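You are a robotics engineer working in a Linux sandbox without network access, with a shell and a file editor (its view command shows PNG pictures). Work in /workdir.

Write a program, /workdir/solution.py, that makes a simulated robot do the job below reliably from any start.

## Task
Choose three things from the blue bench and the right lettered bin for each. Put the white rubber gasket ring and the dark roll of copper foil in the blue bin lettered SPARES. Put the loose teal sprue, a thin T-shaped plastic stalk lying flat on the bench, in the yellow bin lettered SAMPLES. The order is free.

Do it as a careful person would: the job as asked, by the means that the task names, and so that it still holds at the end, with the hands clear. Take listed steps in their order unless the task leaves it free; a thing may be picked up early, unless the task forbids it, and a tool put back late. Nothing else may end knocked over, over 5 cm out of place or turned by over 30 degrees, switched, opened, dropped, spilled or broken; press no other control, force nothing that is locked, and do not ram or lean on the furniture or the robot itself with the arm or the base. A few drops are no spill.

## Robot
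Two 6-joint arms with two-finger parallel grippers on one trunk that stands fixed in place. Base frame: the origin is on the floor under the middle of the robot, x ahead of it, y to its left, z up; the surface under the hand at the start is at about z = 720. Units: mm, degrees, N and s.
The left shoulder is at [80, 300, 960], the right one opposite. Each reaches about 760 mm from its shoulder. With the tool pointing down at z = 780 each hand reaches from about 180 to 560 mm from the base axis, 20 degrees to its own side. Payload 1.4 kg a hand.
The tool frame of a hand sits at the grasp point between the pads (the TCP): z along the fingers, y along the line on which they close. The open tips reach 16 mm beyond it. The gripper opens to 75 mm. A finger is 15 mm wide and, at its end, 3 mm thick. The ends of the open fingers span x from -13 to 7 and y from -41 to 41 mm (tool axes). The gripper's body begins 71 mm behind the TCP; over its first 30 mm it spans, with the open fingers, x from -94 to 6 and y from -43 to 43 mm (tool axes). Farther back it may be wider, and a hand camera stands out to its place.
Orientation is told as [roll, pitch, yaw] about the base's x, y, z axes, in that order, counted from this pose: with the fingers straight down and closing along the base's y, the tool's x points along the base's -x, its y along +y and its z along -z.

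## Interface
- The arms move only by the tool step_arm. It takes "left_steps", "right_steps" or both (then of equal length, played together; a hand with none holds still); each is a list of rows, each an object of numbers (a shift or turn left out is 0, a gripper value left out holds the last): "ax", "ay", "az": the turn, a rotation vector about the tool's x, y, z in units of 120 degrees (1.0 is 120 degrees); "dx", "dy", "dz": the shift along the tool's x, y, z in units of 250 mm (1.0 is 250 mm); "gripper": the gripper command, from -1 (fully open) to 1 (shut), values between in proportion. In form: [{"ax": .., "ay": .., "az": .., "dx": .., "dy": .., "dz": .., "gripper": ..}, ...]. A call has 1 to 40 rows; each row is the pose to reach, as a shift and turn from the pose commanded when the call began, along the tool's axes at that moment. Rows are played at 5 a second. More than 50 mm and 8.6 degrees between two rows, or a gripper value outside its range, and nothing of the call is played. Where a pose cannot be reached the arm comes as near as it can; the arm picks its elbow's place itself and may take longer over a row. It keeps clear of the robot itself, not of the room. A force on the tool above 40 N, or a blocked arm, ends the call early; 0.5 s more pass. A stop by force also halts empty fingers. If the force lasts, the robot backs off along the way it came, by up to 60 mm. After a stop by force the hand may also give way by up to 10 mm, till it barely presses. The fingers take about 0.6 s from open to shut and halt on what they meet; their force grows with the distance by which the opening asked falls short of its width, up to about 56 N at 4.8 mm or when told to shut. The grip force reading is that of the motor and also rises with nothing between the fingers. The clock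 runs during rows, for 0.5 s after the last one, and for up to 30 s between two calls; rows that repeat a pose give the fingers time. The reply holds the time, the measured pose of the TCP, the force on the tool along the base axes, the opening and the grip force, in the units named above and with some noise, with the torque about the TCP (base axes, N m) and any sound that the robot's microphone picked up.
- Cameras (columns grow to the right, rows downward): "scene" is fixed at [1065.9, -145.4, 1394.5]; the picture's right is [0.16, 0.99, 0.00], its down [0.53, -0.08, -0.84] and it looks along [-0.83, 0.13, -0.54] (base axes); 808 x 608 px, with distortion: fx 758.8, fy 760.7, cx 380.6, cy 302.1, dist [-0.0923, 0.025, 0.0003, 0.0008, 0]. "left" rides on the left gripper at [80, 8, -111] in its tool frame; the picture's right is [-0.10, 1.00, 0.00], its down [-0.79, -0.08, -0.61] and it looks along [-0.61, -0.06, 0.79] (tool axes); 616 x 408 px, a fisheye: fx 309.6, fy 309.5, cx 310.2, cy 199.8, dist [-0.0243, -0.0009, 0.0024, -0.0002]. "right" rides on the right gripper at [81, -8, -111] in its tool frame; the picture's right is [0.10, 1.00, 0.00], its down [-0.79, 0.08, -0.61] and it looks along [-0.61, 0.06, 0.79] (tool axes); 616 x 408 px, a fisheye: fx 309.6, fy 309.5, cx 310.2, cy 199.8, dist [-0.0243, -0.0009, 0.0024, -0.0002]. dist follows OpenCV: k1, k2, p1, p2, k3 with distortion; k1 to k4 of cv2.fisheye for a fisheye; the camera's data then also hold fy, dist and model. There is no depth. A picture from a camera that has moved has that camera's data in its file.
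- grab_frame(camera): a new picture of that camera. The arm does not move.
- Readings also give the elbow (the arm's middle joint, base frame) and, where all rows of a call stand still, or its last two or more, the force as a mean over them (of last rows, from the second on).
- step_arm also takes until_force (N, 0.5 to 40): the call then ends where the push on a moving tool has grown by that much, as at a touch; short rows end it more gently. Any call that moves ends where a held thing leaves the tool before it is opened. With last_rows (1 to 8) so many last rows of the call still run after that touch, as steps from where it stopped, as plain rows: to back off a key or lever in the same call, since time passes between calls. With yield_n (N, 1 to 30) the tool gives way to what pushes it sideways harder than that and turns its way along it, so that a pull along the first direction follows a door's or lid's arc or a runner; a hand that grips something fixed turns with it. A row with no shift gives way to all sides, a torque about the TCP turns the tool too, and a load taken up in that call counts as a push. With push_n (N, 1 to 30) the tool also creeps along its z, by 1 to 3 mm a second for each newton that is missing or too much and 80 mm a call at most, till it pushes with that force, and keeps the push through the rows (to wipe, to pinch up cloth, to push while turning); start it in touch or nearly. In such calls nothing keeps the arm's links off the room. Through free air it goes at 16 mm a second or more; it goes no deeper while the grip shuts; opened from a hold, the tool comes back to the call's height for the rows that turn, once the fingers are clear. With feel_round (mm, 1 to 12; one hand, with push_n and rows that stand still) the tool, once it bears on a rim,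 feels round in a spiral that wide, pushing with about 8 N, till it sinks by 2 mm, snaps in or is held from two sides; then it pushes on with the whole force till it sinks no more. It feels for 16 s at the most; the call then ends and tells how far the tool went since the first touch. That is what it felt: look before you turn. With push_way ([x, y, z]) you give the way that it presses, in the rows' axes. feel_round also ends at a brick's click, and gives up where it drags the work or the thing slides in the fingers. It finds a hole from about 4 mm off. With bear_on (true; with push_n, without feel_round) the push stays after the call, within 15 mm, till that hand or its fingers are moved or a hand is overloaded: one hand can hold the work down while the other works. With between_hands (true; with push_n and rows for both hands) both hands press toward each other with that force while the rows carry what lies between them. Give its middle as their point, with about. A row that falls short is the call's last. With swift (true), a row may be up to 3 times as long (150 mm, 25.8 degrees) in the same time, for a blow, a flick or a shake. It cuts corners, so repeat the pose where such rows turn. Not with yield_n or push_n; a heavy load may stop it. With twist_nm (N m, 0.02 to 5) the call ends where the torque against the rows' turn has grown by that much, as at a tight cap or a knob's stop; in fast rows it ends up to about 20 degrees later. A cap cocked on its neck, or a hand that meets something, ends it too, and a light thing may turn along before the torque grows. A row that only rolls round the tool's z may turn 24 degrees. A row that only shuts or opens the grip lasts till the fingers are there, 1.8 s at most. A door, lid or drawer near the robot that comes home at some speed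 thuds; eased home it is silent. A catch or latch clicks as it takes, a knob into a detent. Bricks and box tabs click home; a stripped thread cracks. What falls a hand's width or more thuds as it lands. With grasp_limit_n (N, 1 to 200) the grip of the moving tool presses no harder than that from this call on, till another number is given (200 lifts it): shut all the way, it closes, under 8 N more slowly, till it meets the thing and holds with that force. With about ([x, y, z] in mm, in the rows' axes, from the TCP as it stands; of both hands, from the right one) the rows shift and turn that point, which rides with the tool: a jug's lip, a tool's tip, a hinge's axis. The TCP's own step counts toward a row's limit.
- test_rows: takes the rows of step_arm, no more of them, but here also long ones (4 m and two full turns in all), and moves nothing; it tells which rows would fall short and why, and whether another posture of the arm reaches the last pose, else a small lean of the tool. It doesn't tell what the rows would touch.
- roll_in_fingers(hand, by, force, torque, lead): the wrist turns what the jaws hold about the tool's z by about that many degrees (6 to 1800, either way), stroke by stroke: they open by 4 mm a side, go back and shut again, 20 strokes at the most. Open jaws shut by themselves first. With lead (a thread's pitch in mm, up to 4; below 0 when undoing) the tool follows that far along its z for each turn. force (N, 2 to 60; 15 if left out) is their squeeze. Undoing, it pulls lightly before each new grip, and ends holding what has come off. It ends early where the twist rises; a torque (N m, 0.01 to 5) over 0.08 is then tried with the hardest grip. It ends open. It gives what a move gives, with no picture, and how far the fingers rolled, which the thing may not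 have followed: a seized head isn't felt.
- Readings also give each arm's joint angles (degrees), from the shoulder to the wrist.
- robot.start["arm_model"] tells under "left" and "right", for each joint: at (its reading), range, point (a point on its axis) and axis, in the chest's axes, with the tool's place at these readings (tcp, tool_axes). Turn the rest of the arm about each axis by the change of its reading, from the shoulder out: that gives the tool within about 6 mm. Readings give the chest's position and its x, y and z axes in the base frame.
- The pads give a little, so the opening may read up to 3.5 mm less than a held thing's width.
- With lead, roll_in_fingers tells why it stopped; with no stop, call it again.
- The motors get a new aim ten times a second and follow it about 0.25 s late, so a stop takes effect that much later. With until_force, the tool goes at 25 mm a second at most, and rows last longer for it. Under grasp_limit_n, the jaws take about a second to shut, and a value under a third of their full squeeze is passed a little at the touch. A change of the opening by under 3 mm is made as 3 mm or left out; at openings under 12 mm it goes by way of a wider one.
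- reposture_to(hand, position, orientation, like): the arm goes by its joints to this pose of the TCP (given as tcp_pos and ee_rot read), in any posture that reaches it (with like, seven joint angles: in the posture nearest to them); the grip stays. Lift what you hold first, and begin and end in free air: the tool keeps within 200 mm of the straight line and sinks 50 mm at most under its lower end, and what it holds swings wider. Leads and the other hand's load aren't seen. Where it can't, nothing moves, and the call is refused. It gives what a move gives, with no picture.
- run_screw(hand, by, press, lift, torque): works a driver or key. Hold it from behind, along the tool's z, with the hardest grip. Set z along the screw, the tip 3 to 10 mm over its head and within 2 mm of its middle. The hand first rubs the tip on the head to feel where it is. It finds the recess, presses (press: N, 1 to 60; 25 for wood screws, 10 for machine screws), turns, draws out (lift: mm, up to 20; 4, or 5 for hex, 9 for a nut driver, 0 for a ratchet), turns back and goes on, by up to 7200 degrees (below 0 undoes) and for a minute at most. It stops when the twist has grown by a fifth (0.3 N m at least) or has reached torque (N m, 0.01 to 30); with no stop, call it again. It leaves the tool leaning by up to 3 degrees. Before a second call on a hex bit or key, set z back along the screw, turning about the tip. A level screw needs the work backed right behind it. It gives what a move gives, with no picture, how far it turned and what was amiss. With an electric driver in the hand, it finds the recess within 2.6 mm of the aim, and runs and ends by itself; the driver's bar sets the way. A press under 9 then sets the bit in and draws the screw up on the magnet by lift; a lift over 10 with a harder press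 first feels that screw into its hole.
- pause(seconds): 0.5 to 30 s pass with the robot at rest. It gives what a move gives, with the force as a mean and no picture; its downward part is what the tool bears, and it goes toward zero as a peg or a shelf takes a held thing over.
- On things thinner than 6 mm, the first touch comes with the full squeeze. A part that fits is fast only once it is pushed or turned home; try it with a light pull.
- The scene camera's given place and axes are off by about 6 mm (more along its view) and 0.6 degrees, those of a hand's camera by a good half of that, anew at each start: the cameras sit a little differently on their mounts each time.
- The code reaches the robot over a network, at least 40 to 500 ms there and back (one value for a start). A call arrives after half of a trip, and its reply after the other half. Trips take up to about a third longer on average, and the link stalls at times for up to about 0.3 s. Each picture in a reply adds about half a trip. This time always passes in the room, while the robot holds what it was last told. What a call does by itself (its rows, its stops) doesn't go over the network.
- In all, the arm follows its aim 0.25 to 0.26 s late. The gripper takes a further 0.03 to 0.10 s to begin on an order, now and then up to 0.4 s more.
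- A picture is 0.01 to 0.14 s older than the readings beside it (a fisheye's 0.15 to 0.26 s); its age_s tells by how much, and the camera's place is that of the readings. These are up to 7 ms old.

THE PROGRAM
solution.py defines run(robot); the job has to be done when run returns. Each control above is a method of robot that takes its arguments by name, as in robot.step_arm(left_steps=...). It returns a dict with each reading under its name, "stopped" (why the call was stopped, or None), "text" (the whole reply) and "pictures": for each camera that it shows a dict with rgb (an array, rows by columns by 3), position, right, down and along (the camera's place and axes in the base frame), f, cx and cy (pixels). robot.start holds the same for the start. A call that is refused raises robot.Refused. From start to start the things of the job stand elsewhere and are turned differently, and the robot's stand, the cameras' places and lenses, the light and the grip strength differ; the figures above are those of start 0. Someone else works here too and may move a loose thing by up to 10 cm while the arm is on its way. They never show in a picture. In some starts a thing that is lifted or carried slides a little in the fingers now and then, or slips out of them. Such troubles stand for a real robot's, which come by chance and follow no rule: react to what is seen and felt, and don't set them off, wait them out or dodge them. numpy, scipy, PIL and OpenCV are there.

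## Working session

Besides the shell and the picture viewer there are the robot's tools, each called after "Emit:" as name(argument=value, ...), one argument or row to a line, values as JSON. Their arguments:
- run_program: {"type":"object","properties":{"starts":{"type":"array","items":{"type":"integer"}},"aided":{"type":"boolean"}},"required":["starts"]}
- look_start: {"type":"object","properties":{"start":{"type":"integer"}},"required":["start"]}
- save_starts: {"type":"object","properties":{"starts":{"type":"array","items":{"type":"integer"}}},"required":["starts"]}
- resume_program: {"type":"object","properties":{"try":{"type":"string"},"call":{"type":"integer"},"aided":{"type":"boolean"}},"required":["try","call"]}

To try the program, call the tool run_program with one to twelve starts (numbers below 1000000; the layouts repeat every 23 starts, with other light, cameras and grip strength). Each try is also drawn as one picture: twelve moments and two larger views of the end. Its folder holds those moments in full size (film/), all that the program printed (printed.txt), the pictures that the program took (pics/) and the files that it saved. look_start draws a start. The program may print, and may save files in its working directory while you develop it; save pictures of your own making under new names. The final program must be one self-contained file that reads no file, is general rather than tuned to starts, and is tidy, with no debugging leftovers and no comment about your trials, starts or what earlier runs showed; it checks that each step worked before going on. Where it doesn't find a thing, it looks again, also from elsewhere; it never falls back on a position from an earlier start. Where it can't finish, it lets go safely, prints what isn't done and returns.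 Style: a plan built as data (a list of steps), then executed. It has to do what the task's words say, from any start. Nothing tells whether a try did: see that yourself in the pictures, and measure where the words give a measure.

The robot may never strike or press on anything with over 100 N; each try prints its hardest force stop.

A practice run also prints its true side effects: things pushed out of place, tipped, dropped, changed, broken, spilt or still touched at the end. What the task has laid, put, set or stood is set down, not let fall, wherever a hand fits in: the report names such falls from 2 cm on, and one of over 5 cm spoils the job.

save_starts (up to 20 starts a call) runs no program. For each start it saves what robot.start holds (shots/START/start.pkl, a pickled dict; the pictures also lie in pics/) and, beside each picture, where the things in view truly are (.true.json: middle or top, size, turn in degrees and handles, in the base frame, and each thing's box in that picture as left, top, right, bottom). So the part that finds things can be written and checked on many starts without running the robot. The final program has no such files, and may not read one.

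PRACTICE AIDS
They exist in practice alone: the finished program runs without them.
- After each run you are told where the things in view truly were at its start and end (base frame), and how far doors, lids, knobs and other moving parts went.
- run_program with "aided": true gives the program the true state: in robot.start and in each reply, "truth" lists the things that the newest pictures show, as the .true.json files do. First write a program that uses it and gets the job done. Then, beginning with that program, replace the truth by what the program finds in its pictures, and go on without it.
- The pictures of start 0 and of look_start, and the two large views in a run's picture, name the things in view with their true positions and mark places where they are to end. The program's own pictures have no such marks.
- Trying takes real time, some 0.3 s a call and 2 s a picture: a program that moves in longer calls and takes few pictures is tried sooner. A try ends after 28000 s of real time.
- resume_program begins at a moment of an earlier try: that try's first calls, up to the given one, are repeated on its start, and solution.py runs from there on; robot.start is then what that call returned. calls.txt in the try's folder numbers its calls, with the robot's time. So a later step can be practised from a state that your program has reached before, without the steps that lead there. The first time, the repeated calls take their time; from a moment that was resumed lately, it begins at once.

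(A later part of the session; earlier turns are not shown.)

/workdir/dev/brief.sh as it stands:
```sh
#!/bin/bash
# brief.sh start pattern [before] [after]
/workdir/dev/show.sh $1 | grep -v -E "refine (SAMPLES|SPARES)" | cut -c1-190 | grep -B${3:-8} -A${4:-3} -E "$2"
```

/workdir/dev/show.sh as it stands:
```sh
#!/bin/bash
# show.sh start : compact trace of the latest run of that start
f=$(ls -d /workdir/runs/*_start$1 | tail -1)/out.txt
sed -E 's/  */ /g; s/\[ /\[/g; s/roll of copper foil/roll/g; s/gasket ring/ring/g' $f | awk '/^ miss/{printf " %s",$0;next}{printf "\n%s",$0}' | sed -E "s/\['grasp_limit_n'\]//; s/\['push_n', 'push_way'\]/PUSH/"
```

Emit:
run_program(
  starts=[210,211,212,213,214,215,216,217,218,219,220,221],
  aided=true,
)

```text
start 210: the program ran to its end; ended at 264 s after 100 calls; force stops 0; side effects: none; picture: runs/008_start210/film.png
truly, at the start (base frame, mm): gasket ring middle [405.0, 365.0, 723.0]; spares bin middle [446.0, 198.0, 782.0], turned -165.0 degrees; roll of copper foil middle [537.0, 1.0, 762.0], turned 154.0 degrees; plastic sprue middle [389.0, -67.0, 723.0], turned -90.0 degrees; sample bin middle [470.0, -337.0, 782.0], turned -106.0 degrees; gasket pick middle [657.0, -252.0, 728.0], turned -86.0 degrees; white rag middle [645.0, -38.0, 724.0], its own corners [[658.0, 44.0, 728.0], [702.0, -101.0, 722.0], [618.0, -110.0, 724.0], [583.0, 12.0, 723.0]], 91% lying open; gasket tray middle [715.0, -480.0, 731.0], turned -90.0 degrees
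truly, at the end (base frame, mm): gasket ring middle [413.0, 250.0, 727.0]; spares bin middle [446.0, 198.0, 782.0], turned -165.0 degrees; roll of copper foil middle [469.0, 182.0, 766.0], turned 169.0 degrees; plastic sprue middle [459.0, -334.0, 727.0], turned -106.0 degrees; sample bin middle [470.0, -338.0, 782.0], turned -106.0 degrees
truly, parts that move: heated die of the foil press slides from 0 (shut) to 56 (open) mm: -0 at the start, -0 to -0 on the way, -0 at the end; power switch of the foil press turns from 0 (shut) to 90 (open) degrees: 90 at the start, 90 to 90 on the way, 90 at the end; heat switch of the foil press turns from 0 (shut) to 90 (open) degrees: 90 at the start, 90 to 90 on the way, 90 at the end; dwell switch of the foil press turns from 0 (shut) to 90 (open) degrees: 0 at the start, 0 to 0 on the way, 0 at the end

start 211: the program ran to its end; ended at 234 s after 102 calls; force stops 0; side effects: none; picture: runs/008_start211/film.png
truly, at the start (base frame, mm): gasket ring middle [355.0, 365.0, 723.0]; spares bin middle [514.0, 207.0, 782.0], turned -92.0 degrees; roll of copper foil middle [461.0, 0.0, 762.0], turned 105.0 degrees; plastic sprue middle [339.0, -67.0, 723.0], turned -90.0 degrees; sample bin middle [401.0, -240.0, 782.0], turned -148.0 degrees; gasket pick middle [607.0, -252.0, 728.0], turned -86.0 degrees; gasket tray middle [665.0, -480.0, 731.0], turned -90.0 degrees; white rag middle [595.0, -38.0, 724.0], its own corners [[608.0, 44.0, 728.0], [652.0, -101.0, 722.0], [568.0, -110.0, 724.0], [533.0, 12.0, 723.0]], 91% lying open; power switch of the foil press middle [784.0, -395.0, 785.0], turned to 90.0 degrees (shut 0.0, open 90.0); heat switch of the foil press middle [784.0, -465.0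, 785.0], turned to 90.0 degrees (shut 0.0, open 90.0)
truly, at the end (base frame, mm): gasket ring middle [458.0, 193.0, 727.0]; spares bin middle [514.0, 207.0, 782.0], turned -92.0 degrees; roll of copper foil middle [551.0, 205.0, 766.0], turned 43.0 degrees; plastic sprue middle [376.0, -240.0, 727.0], turned -148.0 degrees; sample bin middle [401.0, -240.0, 782.0], turned -148.0 degrees; gasket pick middle [607.0, -252.0, 728.0], turned -86.0 degrees
truly, parts that move: power switch of the foil press turns from 0 (shut) to 90 (open) degrees: 90 at the start, 90 to 90 on the way, 90 at the end; heat switch of the foil press turns from 0 (shut) to 90 (open) degrees: 90 at the start, 90 to 90 on the way, 90 at the end; heated die of the foil press slides from 0 (shut) to 56 (open) mm: -0 at the start, -0 to -0 on the way, -0 at the end

start 212: the program ran to its end; ended at 386 s after 138 calls; force stops 0; side effects: none; picture: runs/008_start212/film.png
truly, at the start (base frame, mm): gasket ring middle [405.0, 315.0, 723.0]; spares bin middle [474.0, 152.0, 782.0], turned 62.0 degrees; roll of copper foil middle [535.0, -66.0, 762.0], turned 9.0 degrees; plastic sprue middle [389.0, -117.0, 723.0], turned -90.0 degrees; sample bin middle [479.0, -333.0, 782.0], turned 144.0 degrees; gasket pick middle [657.0, -302.0, 728.0], turned -86.0 degrees; white rag middle [645.0, -88.0, 724.0], its own corners [[658.0, -6.0, 728.0], [702.0, -151.0, 722.0], [618.0, -160.0, 724.0], [583.0, -38.0, 723.0]], 91% lying open; gasket tray middle [715.0, -530.0, 731.0], turned -90.0 degrees
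truly, at the end (base frame, mm): gasket ring middle [422.0, 154.0, 727.0]; spares bin middle [472.0, 148.0, 782.0], turned 63.0 degrees; roll of copper foil middle [535.0, -66.0, 762.0], turned 9.0 degrees; plastic sprue middle [490.0, -310.0, 727.0], turned 158.0 degrees; sample bin middle [483.0, -334.0, 782.0], turned 144.0 degrees
truly, parts that move: heated die of the foil press slides from 0 (shut) to 56 (open) mm: -0 at the start, -0 to -0 on the way, -0 at the end; heat switch of the foil press turns from 0 (shut) to 90 (open) degrees: 90 at the start, 90 to 90 on the way, 90 at the end; dwell switch of the foil press turns from 0 (shut) to 90 (open) degrees: 0 at the start, 0 to 0 on the way, 0 at the end; power switch of the foil press turns from 0 (shut) to 90 (open) degrees: 90 at the start, 90 to 90 on the way, 90 at the end; stamp button of the foil press slides from 0 (shut) to 6 (open) mm: -0 at the start, -0 to -0 on the way, -0 at the end; stop button of the foil press slides from 0 (shut) to 6 (open) mm: -0 at the start, -0 to -0 on the way, -0 at the end
Trying again, as a move was stopped (stopped in row 8 (left hand): the held thing left the tool; the commanded pose is now the measured one)
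Trying again, as the roll of copper foil has moved
Trying again, as the roll of copper foil has moved
Trying again, as the roll of copper foil has moved
Trying again, as the roll of copper foil has moved
Trying again, as the left hand was stopped (stopped in row 4 (left hand): the force on the tool changed by as much as was asked; the commanded pose now lies on the row's line, as far along as the tool got)
Trying again, as the left hand does not get to its place
Trying again, as the roll of copper foil has moved
Not done: stow roll of copper foil SPARES bin: too many attempts
Trying again, as the roll of copper foil moved
Trying again, as the roll of copper foil has moved
Trying again, as the roll of copper foil has moved
Trying again, as the roll of copper foil has moved
Trying again, as the roll of copper foil has moved
Trying again, as the roll of copper foil has moved
Trying again, as the roll of copper foil has moved
Trying again, as the roll of copper foil has moved
Not done: confirm roll of copper foil SPARES bin: too many attempts

start 213: the program ran to its end; ended at 327 s after 112 calls; force stops 0; side effects: none; picture: runs/008_start213/film.png
truly, at the start (base frame, mm): gasket ring middle [355.0, 365.0, 723.0]; spares bin middle [465.0, 187.0, 782.0], turned 110.0 degrees; roll of copper foil middle [450.0, 20.0, 762.0], turned -169.0 degrees; plastic sprue middle [339.0, -67.0, 723.0], turned -90.0 degrees; sample bin middle [420.0, -368.0, 782.0], turned -20.0 degrees; gasket pick middle [607.0, -252.0, 728.0], turned -86.0 degrees; gasket tray middle [665.0, -480.0, 731.0], turned -90.0 degrees; white rag middle [595.0, -38.0, 724.0], its own corners [[608.0, 44.0, 728.0], [652.0, -101.0, 722.0], [568.0, -110.0, 724.0], [533.0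, 12.0, 723.0]], 91% lying open; power switch of the foil press middle [784.0, -395.0, 785.0], turned to 90.0 degrees (shut 0.0, open 90.0); heat switch of the foil press middle [784.0, -465.0, 785.0], turned to 90.0 degrees (shut 0.0, open 90.0)
truly, at the end (base frame, mm): gasket ring middle [421.0, 181.0, 727.0]; spares bin middle [464.0, 188.0, 782.0], turned 110.0 degrees; roll of copper foil middle [510.0, 193.0, 766.0], turned 60.0 degrees; plastic sprue middle [416.0, -372.0, 727.0], turned -20.0 degrees; sample bin middle [420.0, -368.0, 782.0], turned -20.0 degrees
truly, parts that move: power switch of the foil press turns from 0 (shut) to 90 (open) degrees: 90 at the start, 90 to 90 on the way, 90 at the end; heat switch of the foil press turns from 0 (shut) to 90 (open) degrees: 90 at the start, 90 to 90 on the way, 90 at the end; heated die of the foil press slides from 0 (shut) to 56 (open) mm: -0 at the start, -0 to -0 on the way, -0 at the end; dwell switch of the foil press turns from 0 (shut) to 90 (open) degrees: 0 at the start, 0 to 0 on the way, 0 at the end; stamp button of the foil press slides from 0 (shut) to 6 (open) mm: -0 at the start, -0 to -0 on the way, -0 at the end
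Trying again, as the roll of copper foil has moved
Trying again, as the roll of copper foil has moved
Trying again, as the roll of copper foil has moved

start 214: the program ran to its end; ended at 253 s after 104 calls; force stops 0; side effects: none; picture: runs/008_start214/film.png
truly, at the start (base frame, mm): gasket ring middle [355.0, 365.0, 723.0]; spares bin middle [502.0, 238.0, 782.0], turned 168.0 degrees; roll of copper foil middle [467.0, -77.0, 762.0], turned 174.0 degrees; plastic sprue middle [339.0, -67.0, 723.0], turned -90.0 degrees; sample bin middle [400.0, -231.0, 782.0], turned -77.0 degrees; gasket pick middle [607.0, -252.0, 728.0], turned -86.0 degrees; gasket tray middle [665.0, -480.0, 731.0], turned -90.0 degrees; white rag middle [595.0, -38.0, 724.0], its own corners [[608.0, 44.0, 728.0], [652.0, -101.0, 722.0], [568.0, -110.0, 724.0], [533.0, 12.0, 723.0]], 91% lying open; power switch of the foil press middle [784.0, -395.0, 785.0], turned to 90.0 degrees (shut 0.0, open 90.0); heat switch of the foil press middle [784.0, -465.0, 785.0], turned to 90.0 degrees (shut 0.0, open 90.0)
truly, at the end (base frame, mm): gasket ring middle [504.0, 183.0, 727.0]; spares bin middle [501.0, 238.0, 782.0], turned 168.0 degrees; roll of copper foil middle [522.0, 272.0, 766.0], turned -113.0 degrees; plastic sprue middle [385.0, -236.0, 727.0], turned -76.0 degrees; sample bin middle [400.0, -231.0, 782.0], turned -77.0 degrees; gasket pick middle [607.0, -252.0, 728.0], turned -86.0 degrees
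truly, parts that move: power switch of the foil press turns from 0 (shut) to 90 (open) degrees: 90 at the start, 90 to 90 on the way, 90 at the end; heat switch of the foil press turns from 0 (shut) to 90 (open) degrees: 90 at the start, 90 to 90 on the way, 90 at the end; heated die of the foil press slides from 0 (shut) to 56 (open) mm: -0 at the start, -0 to -0 on the way, -0 at the end

start 215: the program ran to its end; ended at 248 s after 99 calls; force stops 0; side effects: none; picture: runs/008_start215/film.png
truly, at the start (base frame, mm): gasket ring middle [405.0, 365.0, 723.0]; spares bin middle [487.0, 194.0, 782.0], turned 94.0 degrees; roll of copper foil middle [534.0, 8.0, 762.0], turned 100.0 degrees; plastic sprue middle [389.0, -67.0, 723.0], turned -90.0 degrees; sample bin middle [483.0, -215.0, 782.0], turned -84.0 degrees; gasket pick middle [657.0, -252.0, 728.0], turned -86.0 degrees; white rag middle [645.0, -38.0, 724.0], its own corners [[658.0, 44.0, 728.0], [702.0, -101.0, 722.0], [618.0, -110.0, 724.0], [583.0, 12.0, 723.0]], 91% lying open; gasket tray middle [715.0, -480.0, 731.0], turned -90.0 degrees
truly, at the end (base frame, mm): gasket ring middle [440.0, 173.0, 727.0]; spares bin middle [487.0, 193.0, 782.0], turned 94.0 degrees; roll of copper foil middle [528.0, 181.0, 766.0], turned 45.0 degrees; plastic sprue middle [470.0, -218.0, 727.0], turned -84.0 degrees; sample bin middle [483.0, -215.0, 782.0], turned -84.0 degrees
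truly, parts that move: heated die of the foil press slides from 0 (shut) to 56 (open) mm: -0 at the start, -0 to -0 on the way, -0 at the end; power switch of the foil press turns from 0 (shut) to 90 (open) degrees: 90 at the start, 90 to 90 on the way, 90 at the end; heat switch of the foil press turns from 0 (shut) to 90 (open) degrees: 90 at the start, 90 to 90 on the way, 90 at the end

start 216: the program ran to its end; ended at 316 s after 104 calls; force stops 0; side effects: none; picture: runs/008_start216/film.png
truly, at the start (base frame, mm): gasket ring middle [355.0, 365.0, 723.0]; spares bin middle [555.0, 224.0, 782.0], turned 160.0 degrees; roll of copper foil middle [457.0, 19.0, 762.0], turned 52.0 degrees; plastic sprue middle [339.0, -67.0, 723.0], turned -90.0 degrees; sample bin middle [405.0, -236.0, 782.0], turned 64.0 degrees; gasket pick middle [607.0, -252.0, 728.0], turned -86.0 degrees; gasket tray middle [665.0, -480.0, 731.0], turned -90.0 degrees; white rag middle [595.0, -38.0, 724.0], its own corners [[608.0, 44.0, 728.0], [652.0, -101.0, 722.0], [568.0, -110.0, 724.0], [533.0, 12.0, 723.0]], 91% lying open; power switch of the foil press middle [784.0, -395.0, 785.0], turned to 90.0 degrees (shut 0.0, open 90.0); heat switch of the foil press middle [784.0, -465.0, 785.0], turned to 90.0 degrees (shut 0.0, open 90.0)
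truly, at the end (base frame, mm): gasket ring middle [555.0, 168.0, 727.0]; spares bin middle [554.0, 224.0, 782.0], turned 160.0 degrees; roll of copper foil middle [576.0, 255.0, 766.0], turned 62.0 degrees; plastic sprue middle [388.0, -239.0, 727.0], turned -116.0 degrees; sample bin middle [405.0, -236.0, 782.0], turned 64.0 degrees; gasket pick middle [607.0, -252.0, 728.0], turned -86.0 degrees
truly, parts that move: power switch of the foil press turns from 0 (shut) to 90 (open) degrees: 90 at the start, 90 to 90 on the way, 90 at the end; heat switch of the foil press turns from 0 (shut) to 90 (open) degrees: 90 at the start, 90 to 90 on the way, 90 at the end; heated die of the foil press slides from 0 (shut) to 56 (open) mm: -0 at the start, -0 to -0 on the way, -0 at the end

start 217: the program did not end by itself; ended at 13 s after 12 calls; force stops 0; side effects: none; picture: runs/008_start217/film.png
truly, at the start (base frame, mm): gasket ring middle [405.0, 365.0, 723.0]; spares bin middle [464.0, 162.0, 782.0], turned -83.0 degrees; roll of copper foil middle [432.0, 6.0, 762.0], turned 79.0 degrees; plastic sprue middle [389.0, -67.0, 723.0], turned -90.0 degrees; sample bin middle [459.0, -232.0, 782.0], turned 90.0 degrees; gasket pick middle [657.0, -252.0, 728.0], turned -86.0 degrees; white rag middle [645.0, -38.0, 724.0], its own corners [[658.0, 44.0, 728.0], [702.0, -101.0, 722.0], [618.0, -110.0, 724.0], [583.0, 12.0, 723.0]], 91% lying open; gasket tray middle [715.0, -480.0, 731.0], turned -90.0 degrees
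truly, at the end (base frame, mm): gasket ring middle [405.0, 365.0, 723.0]; spares bin middle [464.0, 162.0, 782.0], turned -83.0 degrees; roll of copper foil middle [432.0, 6.0, 762.0], turned 79.0 degrees; plastic sprue middle [389.0, -67.0, 723.0], turned -90.0 degrees; sample bin middle [459.0, -232.0, 782.0], turned 90.0 degrees

start 218: the program ran to its end; ended at 316 s after 115 calls; force stops 0; side effects: none; picture: runs/008_start218/film.png
truly, at the start (base frame, mm): gasket ring middle [405.0, 315.0, 723.0]; spares bin middle [476.0, 103.0, 782.0], turned 96.0 degrees; roll of copper foil middle [537.0, -38.0, 762.0], turned 161.0 degrees; plastic sprue middle [389.0, -118.0, 723.0], turned -90.0 degrees; sample bin middle [497.0, -358.0, 782.0], turned -20.0 degrees
truly, at the end (base frame, mm): gasket ring middle [541.0, 83.0, 727.0]; spares bin middle [478.0, 97.0, 782.0], turned 94.0 degrees; roll of copper foil middle [459.0, 120.0, 766.0], turned 160.0 degrees; plastic sprue middle [490.0, -368.0, 727.0], turned -20.0 degrees; sample bin middle [496.0, -358.0, 782.0], turned -20.0 degrees
truly, parts that move: heated die of the foil press slides from 0 (shut) to 56 (open) mm: -0 at the start, -0 to -0 on the way, -0 at the end; power switch of the foil press turns from 0 (shut) to 90 (open) degrees: 90 at the start, 90 to 90 on the way, 90 at the end; heat switch of the foil press turns from 0 (shut) to 90 (open) degrees: 90 at the start, 90 to 90 on the way, 90 at the end; dwell switch of the foil press turns from 0 (shut) to 90 (open) degrees: 0 at the start, 0 to 0 on the way, 0 at the end; left red cupboard door turns from 0 (shut) to 105 (open) degrees: 0 at the start, 0 to 0 on the way, 0 at the end
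Trying again, as the SPARES bin moved
Trying again, as the roll of copper foil is not between the fingers

start 219: the program did not end by itself; ended at 172 s after 66 calls; force stops 0; side effects: foil roll is still touched; picture: runs/008_start219/film.png
truly, at the start (base frame, mm): gasket ring middle [455.0, 415.0, 723.0]; spares bin middle [500.0, 245.0, 782.0], turned 72.0 degrees; roll of copper foil middle [563.0, -16.0, 762.0], turned 93.0 degrees; plastic sprue middle [439.0, -17.0, 723.0], turned -90.0 degrees; sample bin middle [467.0, -261.0, 782.0], turned -172.0 degrees; gasket pick middle [707.0, -202.0, 728.0], turned -86.0 degrees; gasket tray middle [765.0, -430.0, 731.0], turned -90.0 degrees
truly, at the end (base frame, mm): gasket ring middle [455.0, 242.0, 727.0]; spares bin middle [500.0, 245.0, 782.0], turned 72.0 degrees; roll of copper foil middle [557.0, -13.0, 937.0], turned 93.0 degrees; plastic sprue middle [439.0, -17.0, 723.0], turned -90.0 degrees; sample bin middle [467.0, -261.0, 782.0], turned -172.0 degrees; white rag middle [695.0, 12.0, 724.0], its own corners [[708.0, 94.0, 728.0], [752.0, -51.0, 722.0], [668.0, -60.0, 724.0], [633.0, 62.0, 723.0]], 91% lying open; gasket pick middle [707.0, -202.0, 728.0], turned -86.0 degrees; heated die of the foil press middle [930.0, 138.0, 977.0], slid to -0.0 (shut 0.0, open 56.0)
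truly, parts that move: heated die of the foil press slides from 0 (shut) to 56 (open) mm: -0 at the start, -0 to -0 on the way, -0 at the end
Trying again, as the left hand was stopped (stopped in row 4 (left hand): the force on the tool changed by as much as was asked; the commanded pose now lies on the row's line, as far along as the tool got)
Trying again, as the left hand was stopped (stopped in row 3 (left hand): the force on the tool changed by as much as was asked; the commanded pose now lies on the row's line, as far along as the tool got)

start 220: the program ran to its end; ended at 310 s after 150 calls; force stops 0; side effects: none; picture: runs/008_start220/film.png
truly, at the start (base frame, mm): gasket ring middle [405.0, 315.0, 723.0]; spares bin middle [526.0, 181.0, 782.0], turned -174.0 degrees; roll of copper foil middle [506.0, -95.0, 762.0], turned 19.0 degrees; plastic sprue middle [389.0, -117.0, 723.0], turned -90.0 degrees; sample bin middle [478.0, -277.0, 782.0], turned -79.0 degrees; gasket pick middle [657.0, -302.0, 728.0], turned -86.0 degrees; white rag middle [645.0, -88.0, 724.0], its own corners [[658.0, -6.0, 728.0], [702.0, -151.0, 722.0], [618.0, -160.0, 724.0], [583.0, -38.0, 723.0]], 91% lying open; gasket tray middle [715.0, -530.0, 731.0], turned -90.0 degrees
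truly, at the end (base frame, mm): gasket ring middle [502.0, 231.0, 727.0]; spares bin middle [526.0, 181.0, 782.0], turned -174.0 degrees; roll of copper foil middle [551.0, 162.0, 766.0], turned 70.0 degrees; plastic sprue middle [476.0, -279.0, 727.0], turned -79.0 degrees; sample bin middle [478.0, -277.0, 782.0], turned -79.0 degrees
truly, parts that move: heated die of the foil press slides from 0 (shut) to 56 (open) mm: -0 at the start, -0 to -0 on the way, -0 at the end; heat switch of the foil press turns from 0 (shut) to 90 (open) degrees: 90 at the start, 90 to 90 on the way, 90 at the end; dwell switch of the foil press turns from 0 (shut) to 90 (open) degrees: 0 at the start, 0 to 0 on the way, 0 at the end; power switch of the foil press turns from 0 (shut) to 90 (open) degrees: 90 at the start, 90 to 90 on the way, 90 at the end; stamp button of the foil press slides from 0 (shut) to 6 (open) mm: -0 at the start, -0 to -0 on the way, -0 at the end; stop button of the foil press slides from 0 (shut) to 6 (open) mm: -0 at the start, -0 to -0 on the way, -0 at the end
Trying again, as the left hand was stopped (stopped in row 3 (left hand): the force on the tool changed by as much as was asked; the commanded pose now lies on the row's line, as far along as the tool got)
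Trying again, as the roll of copper foil has moved
Trying again, as the roll of copper foil has moved
Not done: stow roll of copper foil SPARES bin: no hand can take the roll of copper foil to the SPARES bin
Trying again, as the roll of copper foil moved
Trying again, as the left hand was stopped (stopped in row 4 (left hand): the force on the tool changed by as much as was asked; the commanded pose now lies on the row's line, as far along as the tool got)
Trying again, as the left hand was stopped (stopped in row 2 (left hand): the force on the tool changed by as much as was asked; the commanded pose now lies on the row's line, as far along as the tool got)
Trying again, as the roll of copper foil is not between the fingers

start 221: the program did not end by itself; ended at 145 s after 65 calls; force stops 0; side effects: stray sprue is still touched; picture: runs/008_start221/film.png
truly, at the start (base frame, mm): gasket ring middle [405.0, 315.0, 723.0]; spares bin middle [565.0, 170.0, 782.0], turned 76.0 degrees; roll of copper foil middle [527.0, -70.0, 762.0], turned 165.0 degrees; plastic sprue middle [389.0, -117.0, 723.0], turned -90.0 degrees; sample bin middle [446.0, -326.0, 782.0], turned -70.0 degrees; gasket pick middle [657.0, -302.0, 728.0], turned -86.0 degrees; white rag middle [645.0, -88.0, 724.0], its own corners [[658.0, -6.0, 728.0], [702.0, -151.0, 722.0], [618.0, -160.0, 724.0], [583.0, -38.0, 723.0]], 91% lying open; gasket tray middle [715.0, -530.0, 731.0], turned -90.0 degrees
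truly, at the end (base frame, mm): gasket ring middle [617.0, 135.0, 727.0]; spares bin middle [565.0, 169.0, 782.0], turned 76.0 degrees; roll of copper foil middle [527.0, -70.0, 762.0], turned 165.0 degrees; plastic sprue middle [442.0, -329.0, 848.0], turned -71.0 degrees; sample bin middle [446.0, -326.0, 782.0], turned -70.0 degrees; gasket pick middle [657.0, -302.0, 728.0], turned -86.0 degrees; white rag middle [645.0, -88.0, 724.0], its own corners [[658.0, -6.0, 728.0], [702.0, -151.0, 722.0], [618.0, -160.0, 724.0], [583.0, -38.0, 723.0]], 91% lying open; gasket tray middle [715.0, -530.0, 731.0], turned -90.0 degrees; power switch of the foil press middle [834.0, -445.0, 785.0], turned to 90.0 degrees (shut 0.0, open 90.0); heat switch of the foil press middle [834.0, -515.0, 785.0], turned to 90.0 degrees (shut 0.0, open 90.0)
truly, parts that move: heated die of the foil press slides from 0 (shut) to 56 (open) mm: -0 at the start, -0 to -0 on the way, -0 at the end; heat switch of the foil press turns from 0 (shut) to 90 (open) degrees: 90 at the start, 90 to 90 on the way, 90 at the end; dwell switch of the foil press turns from 0 (shut) to 90 (open) degrees: 0 at the start, 0 to 0 on the way, 0 at the end; power switch of the foil press turns from 0 (shut) to 90 (open) degrees: 90 at the start, 90 to 90 on the way, 90 at the end; stamp button of the foil press slides from 0 (shut) to 6 (open) mm: -0 at the start, -0 to -0 on the way, -0 at the end; stop button of the foil press slides from 0 (shut) to 6 (open) mm: -0 at the start, -0 to -0 on the way, -0 at the end
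Trying again, as the roll of copper foil has moved
Trying again, as the roll of copper foil has moved
Not done: stow roll of copper foil SPARES bin: no hand can take the roll of copper foil to the SPARES bin
Trying again, as the roll of copper foil moved
```

```bash
cd /workdir; free -m; cat /sys/fs/cgroup/memory.max /sys/fs/cgroup/memory.events 2>/dev/null; for s in 217 219 221; do ls runs/008_start$s; tail -3 runs/008_start$s/printed.txt; tail -2 runs/008_start$s/out.txt | cut -c1-200; done; for s in $(seq 210 221); do echo $s $(dev/show.sh $s | grep SURVEY | sed 's/SURVEY//'); done
```

```text
               total        used        free      shared  buff/cache   available
Mem:            3984         346        3446          13         412        3638
Swap:              0           0           0
calls.txt
film
film.png
out.txt
pics
printed.txt
solution.py
   SURVEY gasket ring [ 3.1 -2.9] 
   SURVEY sprue [ 8.2 -1.7] 0.3
calls.txt
film
film.png
out.txt
pics
printed.txt
solution.py
Trying again, as the left hand was stopped (stopped in row 4 (left hand): the force on the tool changed by as much as was asked; the commanded pose now lies on the row's line, as far along as the tool got)
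Trying again, as the left hand was stopped (stopped in row 3 (left hand): the force on the tool changed by as much as was asked; the commanded pose now lies on the row's line, as far along as the tool got)
 66 154.0 l n17 at[554.2  -8.7 926.2] lag[ 6.5 -6.  21.7 -1.2 -1.9 -0.1] F[14.0, -9.8, 0.2] w59.3 g41.5   
        miss [ -5.7   5.4 -14.1   1.6   2.2   0.1]
calls.txt
film
film.png
out.txt
pics
printed.txt
solution.py
Trying again, as the roll of copper foil has moved
Not done: stow roll of copper foil SPARES bin: no hand can take the roll of copper foil to the SPARES bin
Trying again, as the roll of copper foil moved
      refine SAMPLES bin ['r', 's'] 0.83/0.82 [ 456.  -325.3  720.    18.8] shift [ 1.3  1.   0.  -0.3]
      refine SPARES bin ['r', 's'] 0.56/1.00 [577.6 169.  720.  165.4] shift [ 2.4 -0.9  0.   0.2]
210 SAMPLES bin [-2.2 1.7] -0.4 SPARES bin [-0.7 -0.3] 0.0 roll [-2.5 -0.4] ring [-0.7 -1.6] sprue [0.1 -0.2] -0.2
211 SAMPLES bin [-2.5 1.4] 1.0 SPARES bin [-9.7 1.4] 0.7 roll [-4.8 1.7] ring [-11. 2.8] sprue [-2.9 -2. ] 0.6
212 SAMPLES bin [3. -2.6] -1.2 SPARES bin [7.6 -3.9] -0.4 roll [3.9 -2.7] ring [9.1 -4.3] sprue [6. -3.5] -0.5
213 SAMPLES bin [19. 8.8] 1.6 SPARES bin [1.3 9.9] 0.9 roll [6.6 9.1] ring [-2.6 10.8] sprue [10.8 6.2] 1.6
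214 SAMPLES bin [-6.8 -6.5] -0.4 SPARES bin [-0.9 -7.2] -0.6 roll [-4.4 -5. ] ring [1.5 -4.6] sprue [-2.4 -4.9] -0.5
215 SAMPLES bin [10.1 -0.8] -0.4 SPARES bin [10.3 -0.1] 0.4 roll [8.6 -0. ] ring [9.8 0.2] sprue [11. -0.9] -0.1
216 SAMPLES bin [6.2 -3.3] -0.5 SPARES bin [7.2 -4. ] -0.3 roll [7.4 -1.8] ring [9.4 -2.4] sprue [9.2 -3.3] -0.5
217 SAMPLES bin [9.1 0.1] 0.4 SPARES bin [5.2 -2.2] 0.6 roll [5.9 -0.8] ring [3.1 -2.9] sprue [8.2 -1.7] 0.3
218 SAMPLES bin [11.7 5.9] 0.9 SPARES bin [2.6 3.9] 0.9 roll [3.5 3.6] ring [-1.6 3.9] sprue [7.6 3.3] 0.8
219 SAMPLES bin [3.9 -0.9] -0.7 SPARES bin [5. 1.9] 0.1 roll [2. 1.] ring [0.9 2.5] sprue [4.7 0.2] 0.0
220 SAMPLES bin [2.3 -0.4] -0.1 SPARES bin [3.5 -3.1] -0.8 roll [2.7 -0.8] ring [5.9 -3.3] sprue [4.8 -1.4] -0.2
221 SAMPLES bin [8.7 -0.3] -0.8 SPARES bin [10.2 -0.1] -0.8 roll [9.2 0.5] ring [11.7 1.6] sprue [11.8 -0.3] -0.2
```

```bash
cd /workdir && for s in 212 213 220 221; do echo == $s; dev/show.sh $s | grep -E "(refine|search) roll|PLAN roll|TRUTH roll|Trying" | cut -c1-120 | head -24; done
```

```text
== 212
 search roll 7 0.62/1.00 [538.9 -68.7 720. 0. ]
 refine roll ['l', 's'] 0.79/1.00 [540.3 -66.9 720. 0. ] shift [1.4 1.8 0. 0. ]
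Trying again, as a move was stopped (stopped in row 8 (left hand): the held thing left the tool; the commanded pose is n
 PLAN roll left cost 25 lean 30 tilt 0 from [536.7 -67.4 780.5] to [519.7 136. 784.5] seat [521.5 137.9 724. 46.6]
 refine roll ['l'] 0.00/0.00 [538.9 -68.7 720. 0. ] shift [0. 0. 0. 0.]
 search roll 1 0.45/1.00 [627.2 -532.3 720. 0. ]
Trying again, as the roll has moved
 PLAN roll right cost 54 lean 36 tilt 0 from [624.8 -532.3 780.2] to [506.8 131.7 784.2] seat [508. 133.9 724. 61.6]
 refine roll ['r'] 0.00/0.27 [627.2 -532.3 720. 0. ] shift [0. 0. 0. 0.]
 search roll 1 0.33/0.54 [644.3 -667.9 720. 0. ]
 refine roll ['r', 's'] 0.00/1.00 [627.2 -532.3 720. 0. ] shift [0. 0. 0. 0.]
 search roll 2 0.81/1.00 [539.8 -66.7 720. 0. ]
Trying again, as the roll has moved
 PLAN roll left cost 26 lean 30 tilt 0 from [537.6 -65.4 780.5] to [519.7 136. 784.5] seat [521.5 137.9 724. 46.6]
 refine roll ['l'] 0.00/0.00 [539.8 -66.7 720. 0. ] shift [0. 0. 0. 0.]
 search roll 1 0.48/1.00 [605.8 -526.1 720. 0. ]
Trying again, as the roll has moved
 PLAN roll right cost 51 lean 36 tilt 0 from [603.4 -526.1 788.2] to [506.8 131.7 792.2] seat [508. 133.9 724. 61.6]
 refine roll ['r'] 0.00/0.40 [605.6 -526.2 720. 0. ] shift [-0.2 -0.1 0. 0. ]
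 search roll 1 0.33/0.85 [632.2 -677. 720. 0. ]
 refine roll ['r', 's'] 0.00/1.00 [605.8 -526.2 720. 0. ] shift [-0.1 -0. 0. 0. ]
 search roll 2 0.80/1.00 [539.8 -66.7 720. 0. ]
Trying again, as the roll has moved
 PLAN roll left cost 26 lean 30 tilt 0 from [537.6 -65.4 780.5] to [519.7 136. 784.5] seat [521.5 137.9 724. 46.6]
== 213
 search roll 7 0.74/1.00 [456.6 29.1 720. 0. ]
 refine roll ['l', 's'] 0.74/1.00 [457.4 29.6 720. 0. ] shift [0.8 0.5 0. 0. ]
 PLAN roll left cost 19 lean 16 tilt 0 from [455.8 31.9 789.2] to [502.7 213.9 793.2] seat [503.7 211.2 724. -69.1]
 refine roll ['l'] 0.87/1.00 [448.1 19.4 720. 0. ] shift [-8.5 -9.7 0. 0. ]
Trying again, as the roll has moved
 PLAN roll left cost 20 lean 24 tilt 0 from [445.4 18.6 780.8] to [506.3 204.4 784.8] seat [507.3 201.8 724. -69.1]
 refine roll ['l'] 0.84/1.00 [455.5 30.5 720. 0. ] shift [7.4 11.1 0. 0. ]
Trying again, as the roll has moved
 PLAN roll left cost 20 lean 16 tilt 0 from [454.8 33.3 789.2] to [502.7 213.9 793.2] seat [503.7 211.2 724. -69.1]
 refine roll ['l'] 0.90/1.00 [455.8 30.4 720. 0. ] shift [0.3 -0.1 0. 0. ]
 TRUTH roll [368.0, 35.0, 762.0] -171.0 0
 refine roll ['l'] 0.00/1.00 [455.8 30.4 720. 0. ] shift [0. 0. 0. 0.]
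 search roll 1 0.89/0.88 [372.7 43.4 720. 0. ]
Trying again, as the roll has moved
 PLAN roll left cost 22 lean 24 tilt 0 from [371.3 41. 788.8] to [506.3 204.4 792.8] seat [507.3 201.8 724. -69.1]
 refine roll ['l'] 0.89/0.85 [373.4 44. 720. 0. ] shift [0.7 0.6 0. 0. ]
 refine roll ['l'] 0.61/1.00 [372.4 42.4 720. 0. ] shift [-1.1 -1.6 0. 0. ]
 refine roll ['l'] 0.41/0.83 [369.2 37.6 720. 0. ] shift [-3.1 -4.8 0. 0. ]
 TRUTH roll [364.0, 29.0, 921.0] -172.0 1
 TRUTH roll [503.0, 188.0, 938.0] 59.0 1
 TRUTH roll [509.0, 194.0, 887.0] 59.0 1
 TRUTH roll [507.0, 194.0, 847.0] 59.0 0
 TRUTH roll [510.0, 193.0, 810.0] 59.0 0
 TRUTH roll [507.0, 193.0, 775.0] 59.0 1
== 220
 search roll 7 0.65/1.00 [508.7 -95.8 720. 0. ]
 refine roll ['l', 's'] 0.85/1.00 [511. -94.1 720. 0. ] shift [2.3 1.7 0. 0. ]
 PLAN roll left cost 23 lean 30 tilt 0 from [506.9 -93.9 780.5] to [548.7 159.6 784.5] seat [551.3 159.9 724. 5.2]
 refine roll ['l'] 0.89/0.40 [512.9 -104.8 720. 0. ] shift [4.2 -9.1 0. 0. ]
 refine roll ['l'] 0.90/1.00 [508.5 -94.5 720. 0. ] shift [-4.4 10.3 0. 0. ]
Trying again, as the left hand was stopped (stopped in row 3 (left hand): the force on the tool changed by as much as wa
 PLAN roll left cost 23 lean 30 tilt 0 from [506.6 -92.7 788.5] to [548.7 159.6 792.5] seat [551.3 159.9 724. 5.2]
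 refine roll ['l'] 0.00/0.00 [508.5 -94.5 720. 0. ] shift [0. 0. 0. 0.]
 search roll 1 0.44/1.00 [607.3 -538.5 720. 0. ]
Trying again, as the roll has moved
 PLAN roll right cost 81 lean 36 tilt 0 from [605.2 -537.3 780.2] to [352.3 60.3 780.2] seat [354. 62. 720. 45.]
 refine roll ['r'] 0.00/0.54 [607.3 -538.5 720. 0. ] shift [0. 0. 0. 0.]
 search roll 1 0.36/1.00 [634. -645.7 720. 0. ]
Trying again, as the roll has moved
 refine roll ['r', 's'] 0.00/0.60 [634. -645.7 720. 0. ] shift [0. 0. 0. 0.]
 search roll 2 0.76/1.00 [510.5 -94.9 720. 0. ]
Trying again, as the roll moved
 refine roll ['r', 's'] 0.71/1.00 [510.3 -94.9 720. 0. ] shift [-0.2 -0. 0. 0. ]
 refine roll ['l', 's'] 0.75/1.00 [510.3 -93.6 720. 0. ] shift [-0.2 1.3 0. 0. ]
 PLAN roll left cost 23 lean 30 tilt 0 from [508.4 -91.8 780.5] to [548.7 159.6 784.5] seat [551.3 159.9 724. 5.2]
 refine roll ['l'] 0.94/0.15 [508.9 -99.5 720. 0. ] shift [-1.4 -5.9 0. 0. ]
 search roll 1 0.44/1.00 [604.2 -528.4 720. 0. ]
 refine roll ['l'] 0.90/1.00 [507.6 -94.3 720. 0. ] shift [-1.2 5.2 0. 0. ]
Trying again, as the left hand was stopped (stopped in row 4 (left hand): the force on the tool changed by as much as wa
== 221
 search roll 7 0.74/1.00 [536.2 -69.5 720. 0. ]
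 refine roll ['l', 's'] 0.86/1.00 [537.3 -69.3 720. 0. ] shift [1.1 0.2 0. 0. ]
 PLAN roll left cost 28 lean 30 tilt 0 from [534.4 -67.7 780.5] to [557.2 182.4 784.5] seat [558.5 184.7 724. 60.2]
 refine roll ['l'] 0.00/0.00 [536.2 -69.5 720. 0. ] shift [0. 0. 0. 0.]
 search roll 1 0.47/1.00 [616.5 -525.5 720. 0. ]
Trying again, as the roll has moved
 PLAN roll right cost 83 lean 36 tilt 0 from [614.2 -524.8 780.2] to [376.3 60.3 780.2] seat [378. 62. 720. 45.]
 refine roll ['r'] 0.01/0.50 [614.8 -526. 720. 0. ] shift [-1.7 -0.6 0. 0. ]
 search roll 1 0.39/1.00 [640. -652. 720. 0.]
Trying again, as the roll has moved
 refine roll ['r', 's'] 0.01/1.00 [643.4 -652.3 720. 0. ] shift [3.5 -0.4 0. 0. ]
 search roll 2 0.85/1.00 [537.4 -69.4 720. 0. ]
Trying again, as the roll moved
 refine roll ['r', 's'] 0.86/1.00 [537.3 -69.4 720. 0. ] shift [-0.1 -0. 0. 0. ]
```

```bash
cd /workdir && dev/brief.sh 212 "a move was stopped" 9 14; echo; for s in 219 220; do echo == $s; dev/brief.sh $s "hand was stopped" 5 1 | cut -c1-170; done; echo == 218;  dev/brief.sh 218 "Trying" 9 3
```

```text
 22 60.0 l n 8 at[401.4 335.2 738.2] lag[-2.3 -2.4 -4.5 -0.4 0.6 0.2] F[-1.0, -0.7, 5.3] w26.1 g0.2 PUSH 
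 23 view left UNMATCHED surprise at tcp [0. 0. 0. 0. 0. 0.]
 refine ring ['l'] 1.00/0.72 [416.3 309.2 720. 0. ] shift [1.4 -0.7 0. 0. ]
 TRUTH ring [403.0, 321.0, 723.0] None None
 24 64.3 l n 7 at[400.3 337.9 737.8] lag[-1.2 -5.1 -4.2 -0.9 0.2 0.3] F[1.7, 2.4, 4.2] w2.6 g28.3 2.5  
 TRUTH ring [407.0, 319.0, 872.0] None None
 25 68.6 l n17 at[402.8 333.3 897.6] lag[2.2 -2.6 12.4 -0.5 -1. 0.3] F[1.1, 0.3, -2.0] w2.6 g27.6   miss [2.2 -1.9 0.5 -0.3 -0.4 -0. ]
 TRUTH ring [426.0, 227.0, 883.0] None None
 26 71.4 l n12 at[431.4 247.6 909.2] lag[2.2 -2.6 12.4 -0.5 -1. 0.3] F[-0.6, -0.4, -0.8] w4.3 g10.0 stopped in row 8 (left hand): the held thing left the tool; the commanded pose is now the 
Trying again, as a move was stopped (stopped in row 8 (left hand): the held thing left the tool; the commanded pose is now the measured one)
 TRUTH ring [424.0, 163.0, 878.0] None None
 27 77.1 l n 6 at[439.5 182.7 904.4] lag[2.6 -3. 10.6 -0.2 -0.9 -0.1] F[-5.9, 1.9, -1.8] w4.3 g9.7 
 28 view left ok surprise at tcp [-0.7 -1. -2. -0.3 0.3 0.4]
 TRUTH ring [423.0, 163.0, 832.0] None None
 30 80.7 l n 6 at[440. 181.2 858.9] lag[3.4 -4. 9.9 -0.3 -0.8 -0.1] F[1.0, -0.9, 1.0] w4.3 g10.2   miss [-2.1 1.5 -3.3 0.3 0.3 0. ]
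 TRUTH ring [427.0, 161.0, 798.0] None None
 31 82.8 l n 6 at[443.8 178.9 824.5] lag[1.8 -3.3 7.7 -0.2 -0.4 -0. ] F[-1.6, 1.7, 1.6] w4.3 g9.6   miss [1.7 -0.8 2.3 -0.1 -0.4 -0.1]
 TRUTH ring [424.0, 162.0, 755.0] None None
 32 84.9 l n 6 at[440.9 180.6 781.3] lag[3. -4.2 8.6 -0.4 -0.6 0. ] F[-2.3, -0.1, 0.5] w4.3 g10.3   miss [-1.3 0.9 -0.9 0.2 0.2 -0. ]
 TRUTH ring [425.0, 159.0, 732.0] None None
 33 86.8 l n 5 at[443.4 179.2 751.1] lag[1.7 -3.7 7.7 -0.4 -0.5 0.2] F[0.0, 0.2, 1.6] w4.3 g10.0   miss [1.3 -0.5 0.9 0. -0.1 -0.1]
 TRUTH ring [425.0, 159.0, 727.0] None None
 34 89.3 l n 8 at[443. 178.8 742. ] lag[1.7 -3.7 7.7 -0.4 -0.5 0.2] F[0.9, -0.2, 4.4] w4.3 g10.3 PUSH 
 35 90.4 l n 1 at[442.6 179.1 742.3] lag[5.9 -5.2 19.4 -0.6 -1.5 0.2] F[-0.3, 0.3, 1.2] w4.3 g11.2 

== 219
 42 98.2 l n 8 at[563. -12.5 900.4] lag[-1. -2.5 6.2 0.3 0.6 -0.1] F[-0.1, 0.3, 2.8] w75.0 g0.0   miss [0.8 -0.1 -0.1 -0.3 -0.1 0.2]
 43 100.2 l n 6 at[562. -14. 860.2] lag[-0.8 -0.9 6.6 0.4 0.3 -0.1] F[-2.3, 1.2, 1.1] w75.0 g0.0   miss [-0.2 -1.6 -0.3 -0.1 0.2 -0. ]
 44 view left ok surprise at tcp [0.3 0.9 -0.7 0.1 0. 0.1]
 refine roll ['l'] 0.87/1.00 [563.1 -13.8 720. 0. ] shift [-1.3 -0.1 0. 0. ]
 45 102.3 l n 6 at[560.9 -11.7 842.3] lag[-0.8 -0.9 6.6 0.4 0.3 -0.1] F[1.3, -0.9, -0.4] w75.0 g0.0 ['until_force'] stopped in row 4 (left hand): the force on the tool ch
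Trying again, as the left hand was stopped (stopped in row 4 (left hand): the force on the tool changed by as much as was asked; the commanded pose now lies on the row's 
 46 104.7 l n 8 at[563.7 -15. 916.7] lag[1.2 -0.9 17.5 -0.7 -1.1 -0.1] F[3.4, -2.1, -1.3] w75.0 g0.1   miss [2.8 -3.3 6.4 0.2 0.1 -0. ]
--
 51 116.1 l n 7 at[561.9 -14.8 889.4] lag[1.4 0.3 -0.5 0.5 0.4 0. ] F[-8.7, 6.8, -0.8] w75.0 g0.2   miss [-1.1 -0.8 0.9 0.1 0.1 -0.2]
 52 118.5 l n 6 at[563.2 -15.2 847.3] lag[1.2 1.5 0.7 0.3 0.3 0.2] F[-12.8, 9.0, -0.8] w75.0 g0.0   miss [0.2 -1.2 -1.2 0.2 0.1 -0.1]
 53 view left ok surprise at tcp [0.2 -0.3 0.1 -0.1 -0. -0. ]
 refine roll ['l'] 0.87/1.00 [562.4 -13.6 720. 0. ] shift [-2.8 1.8 0. 0. ]
 54 122.8 l n 3 at[559.2 -11.6 822.8] lag[1.2 1.5 0.7 0.3 0.3 0.2] F[5.7, -2.8, 0.5] w75.0 g0.0 ['until_force'] stopped in row 3 (left hand): the force on the tool change
Trying again, as the left hand was stopped (stopped in row 3 (left hand): the force on the tool changed by as much as was asked; the commanded pose now lies on the row's 
 55 125.9 l n10 at[562.8 -12.5 921.1] lag[2.3 -0.7 7.3 0.4 0.4 0.1] F[12.5, -8.6, 2.0] w75.0 g0.1   miss [3.6 -0.9 10.3 -0.9 -1.4 0.1]
== 220
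 43 113.5 l n 8 at[510.2 -104.1 899.3] lag[0.9 -0.1 14.4 0.3 -0.1 0.4] F[6.1, -5.1, -0.1] w74.4 g0.0   miss [-0.9 -1.1 -1.2 -0.1 0.1 -0.1]
 44 115.6 l n 6 at[509. -102.8 858.6] lag[2.9 -0.3 16.2 -0.1 -0.6 0.4] F[-2.1, 2.0, 0.6] w74.4 g0.1   miss [-2.1 0.2 -1.9 0.4 0.5 -0. ]
 45 view left ok surprise at tcp [-1.6 4.2 -3.3 0.9 0.4 0. ]
 refine roll ['l'] 0.90/1.00 [508.5 -94.5 720. 0. ] shift [-4.4 10.3 0. 0. ]
 46 117.3 l n 6 at[506.9 -96. 841.1] lag[2.9 -0.3 16.2 -0.1 -0.6 0.4] F[7.7, -7.2, 1.0] w74.4 g0.0 ['until_force'] stopped in row 3 (left hand): the force on the tool cha
Trying again, as the left hand was stopped (stopped in row 3 (left hand): the force on the tool changed by as much as was asked; the commanded pose now lies on the row's 
 47 119.7 l n 8 at[511. -97.6 919.6] lag[2.9 -2.2 22.5 -0.2 -1. 0.2] F[9.1, -7.7, 1.5] w74.4 g0.1   miss [4.2 -1.6 10.6 -0.8 -0.8 0.2]
--
 94 203.6 l n 6 at[507.5 -97.1 896.7] lag[1.5 -4.3 10.6 0.5 0. 0. ] F[0.2, 0.5, 0.0] w74.8 g0.1   miss [0.4 0.6 -3.8 0.5 -0.1 -0. ]
 95 205.8 l n 6 at[506.8 -98.6 862.6] lag[1.7 -3.3 8.5 0.4 0.2 0.1] F[-6.5, 5.7, -1.1] w74.8 g0.0   miss [-0.2 -0.9 2.1 0.1 -0.2 -0.1]
 96 view left ok surprise at tcp [0.4 1.3 -0.4 0.2 -0. 0. ]
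 refine roll ['l'] 0.90/1.00 [507.6 -94.3 720. 0. ] shift [-1.2 5.2 0. 0. ]
 97 207.9 l n 6 at[503.8 -93.6 848. ] lag[1.7 -3.3 8.5 0.4 0.2 0.1] F[-3.3, 2.5, -1.0] w74.8 g0.0 ['until_force'] stopped in row 4 (left hand): the force on the tool chan
Trying again, as the left hand was stopped (stopped in row 4 (left hand): the force on the tool changed by as much as was asked; the commanded pose now lies on the row's 
 98 209.9 l n 6 at[509.4 -98.2 914.2] lag[0. -2.4 7.3 0.4 -0.1 0.1] F[2.7, -2.4, 0.5] w74.8 g0.0   miss [5.6 -4.6 18.2 -1. -0.8 0. ]
--
104 220.0 l n 6 at[508.4 -95. 851.5] lag[0.3 -3.7 -0.4 1. 0.3 0. ] F[-0.9, 2.0, 0.2] w74.8 g0.0   miss [0.3 -0.3 3. -0.1 -0.2 -0.1]
105 view left ok surprise at tcp [-0.3 0.1 0. 0. 0. -0. ]
 refine roll ['l'] 0.87/1.00 [508.2 -93.9 720. 0. ] shift [-1.7 2.7 0. 0. ]
106 222.1 l n 3 at[507. -93.5 827.8] lag[-0.4 -2.2 0.3 1.2 0.6 0. ] F[1.0, -0.7, 1.1] w74.8 g0.0 ['until_force']   miss [0.6 -1.5 -0.7 -0.2 -0.2 0. ]
107 223.3 l n 6 at[505. -92.3 819.9] lag[-0.4 -2.2 0.3 1.2 0.6 0. ] F[0.3, -0.2, -0.4] w74.8 g0.1 ['until_force'] stopped in row 2 (left hand): the force on the tool chan
Trying again, as the left hand was stopped (stopped in row 2 (left hand): the force on the tool changed by as much as was asked; the commanded pose now lies on the row's 
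108 226.2 l n10 at[508.4 -93.4 922.7] lag[0.4 -4.7 2.4 0.8 -0.1 -0.1] F[-5.3, 5.0, -2.7] w74.8 g0.1   miss [3.3 -1.1 14.8 -0.5 -0.4 0.1]
== 218
 35 86.1 l n 3 at[531.2 123.8 743. ] lag[-0.4 -3.8 5.6 -1. -0.1 -0.3] F[-1.1, 0.8, 1.3] w26.0 g0.0 26.0  
 36 87.9 l n 5 at[529.1 122. 772.4] lag[2.8 -4.2 20.6 -1.1 -0.8 -0.3] F[1.8, -0.5, -2.4] w26.0 g0.1   miss [-1.7 -0.2 -10. -0.1 0.3 0. ]
 37 view left UNMATCHED surprise at tcp [0. 0. 0. 0. 0. 0.]
 refine ring ['l'] 0.68/0.84 [543.7 85.9 724. 6.9] shift [3.2 -8.3 0. 0. ]
 38 91.8 l n12 at[534.5 120.8 906. ] lag[-0.8 -2.7 16.9 -0.7 -0.4 -0.1] F[-1.0, 1.2, -2.7] w26.0 g0.0   miss [3.7 -1.5 3.6 -0.5 -0.4 -0.2]
 PLAN roll right cost 26 lean 30 tilt 0 from [539.8 -36.9 780.5] to [457.2 111.8 784.5] seat [457.5 114.4 724. 81.9]
 39 96.3 l n13 at[300.4 389.1 1017.2] lag[-0.8 -1.9 9.5 -0.4 -0.3 -0.1] F[2.2, 0.3, 0.7] w26.0 g0.0 
 40 100.7 r n18 at[540.1 -38.6 948.9] lag[-0.4 1.6 -7.5 0.2 0.3 0.5] F[1.8, 1.3, 2.4] w74.6 g0.1 75.0 
 41 view right UNMATCHED surprise at tcp [0. 0. 0. 0. 0. 0.]
Trying again, as the SPARES bin moved
 PLAN roll right cost 32 lean 36 tilt 0 from [539.9 -36.8 780.2] to [468.7 117.1 784.2] seat [469.2 119.4 724. 79.7]
 43 104.6 r n 6 at[538.6 -35.5 938. ] lag[1.2 -1.2 2.2 0.3 0. -0.3] F[-7.0, -3.1, -1.3] w74.6 g0.1 75.0 
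 44 view right UNMATCHED surprise at tcp [0. 0. 0. 0. 0. 0.]
 refine roll ['r'] 0.86/0.52 [552. -35.8 720. 0. ] shift [11.5 -1.3 0. 0. ]
 46 107.8 r n 7 at[549.8 -38.5 904. ] lag[1.6 -1.5 -5.5 0.1 0.5 0. ] F[-4.7, -2.2, -0.5] w74.6 g0.0   miss [-1.6 -0.3 3.7 0.1 -0.1 -0.3]
 47 109.8 r n 6 at[552. -38.6 860.2] lag[1. -0.9 -5.4 0.2 0.5 0.1] F[-5.2, -1.5, 0.0] w74.6 g0.1   miss [0.6 -0.5 -0. -0.1 0. -0. ]
 48 view right UNMATCHED surprise at tcp [0. 0. 0. 0. 0. 0.]
 refine roll ['r'] 0.72/1.00 [551.4 -39.1 720. 0. ] shift [-0.6 -3.3 0. 0. ]
 49 112.8 r n 6 at[552.8 -40.2 823.1] lag[-1.1 -2.1 -8.3 0.4 0.6 0.2] F[-6.2, -1.1, 1.9] w74.6 g0.1 ['until_force']   miss [2. 1.2 2.9 -0.1 -0.1 -0.1]
 50 115.4 r n 6 at[551.5 -41.5 780.1] lag[-1.8 -2.1 -8. -0.3 0.6 -0.1] F[0.4, 0.0, 2.7] w74.6 g0.0 ['until_force']   miss [0.7 -0.1 -0.2 0.6 -0. 0.3]
 51 view right UNMATCHED surprise at tcp [0. 0. 0. 0. 0. 0.]
 refine roll ['r'] 0.19/0.79 [547.9 -48.7 720. 0. ] shift [-3.6 -9.6 0. 0. ]
Trying again, as the roll is not between the fingers
 52 119.7 r n14 at[553.5 -40.8 905. ] lag[1.2 -0.1 12. 0.6 -1. 0. ] F[-1.5, 0.3, -2.0] w74.6 g0.1   miss [2. 0.7 -3.1 -0.1 0.2 -0.1]
 53 124.2 l n 6 at[299.2 388.1 1013.3] lag[0.4 -0.8 6.3 -0.6 0.5 -0.1] F[-1.9, -0.8, -1.6] w26.0 g0.0 
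 53 124.2 r n18 at[305.1 -386.3 1022.2] lag[-5.4 -0.8 1.8 -0.2 0.4 -0.4] F[3.1, -0.9, 0.3] w74.6 g0.1 
```

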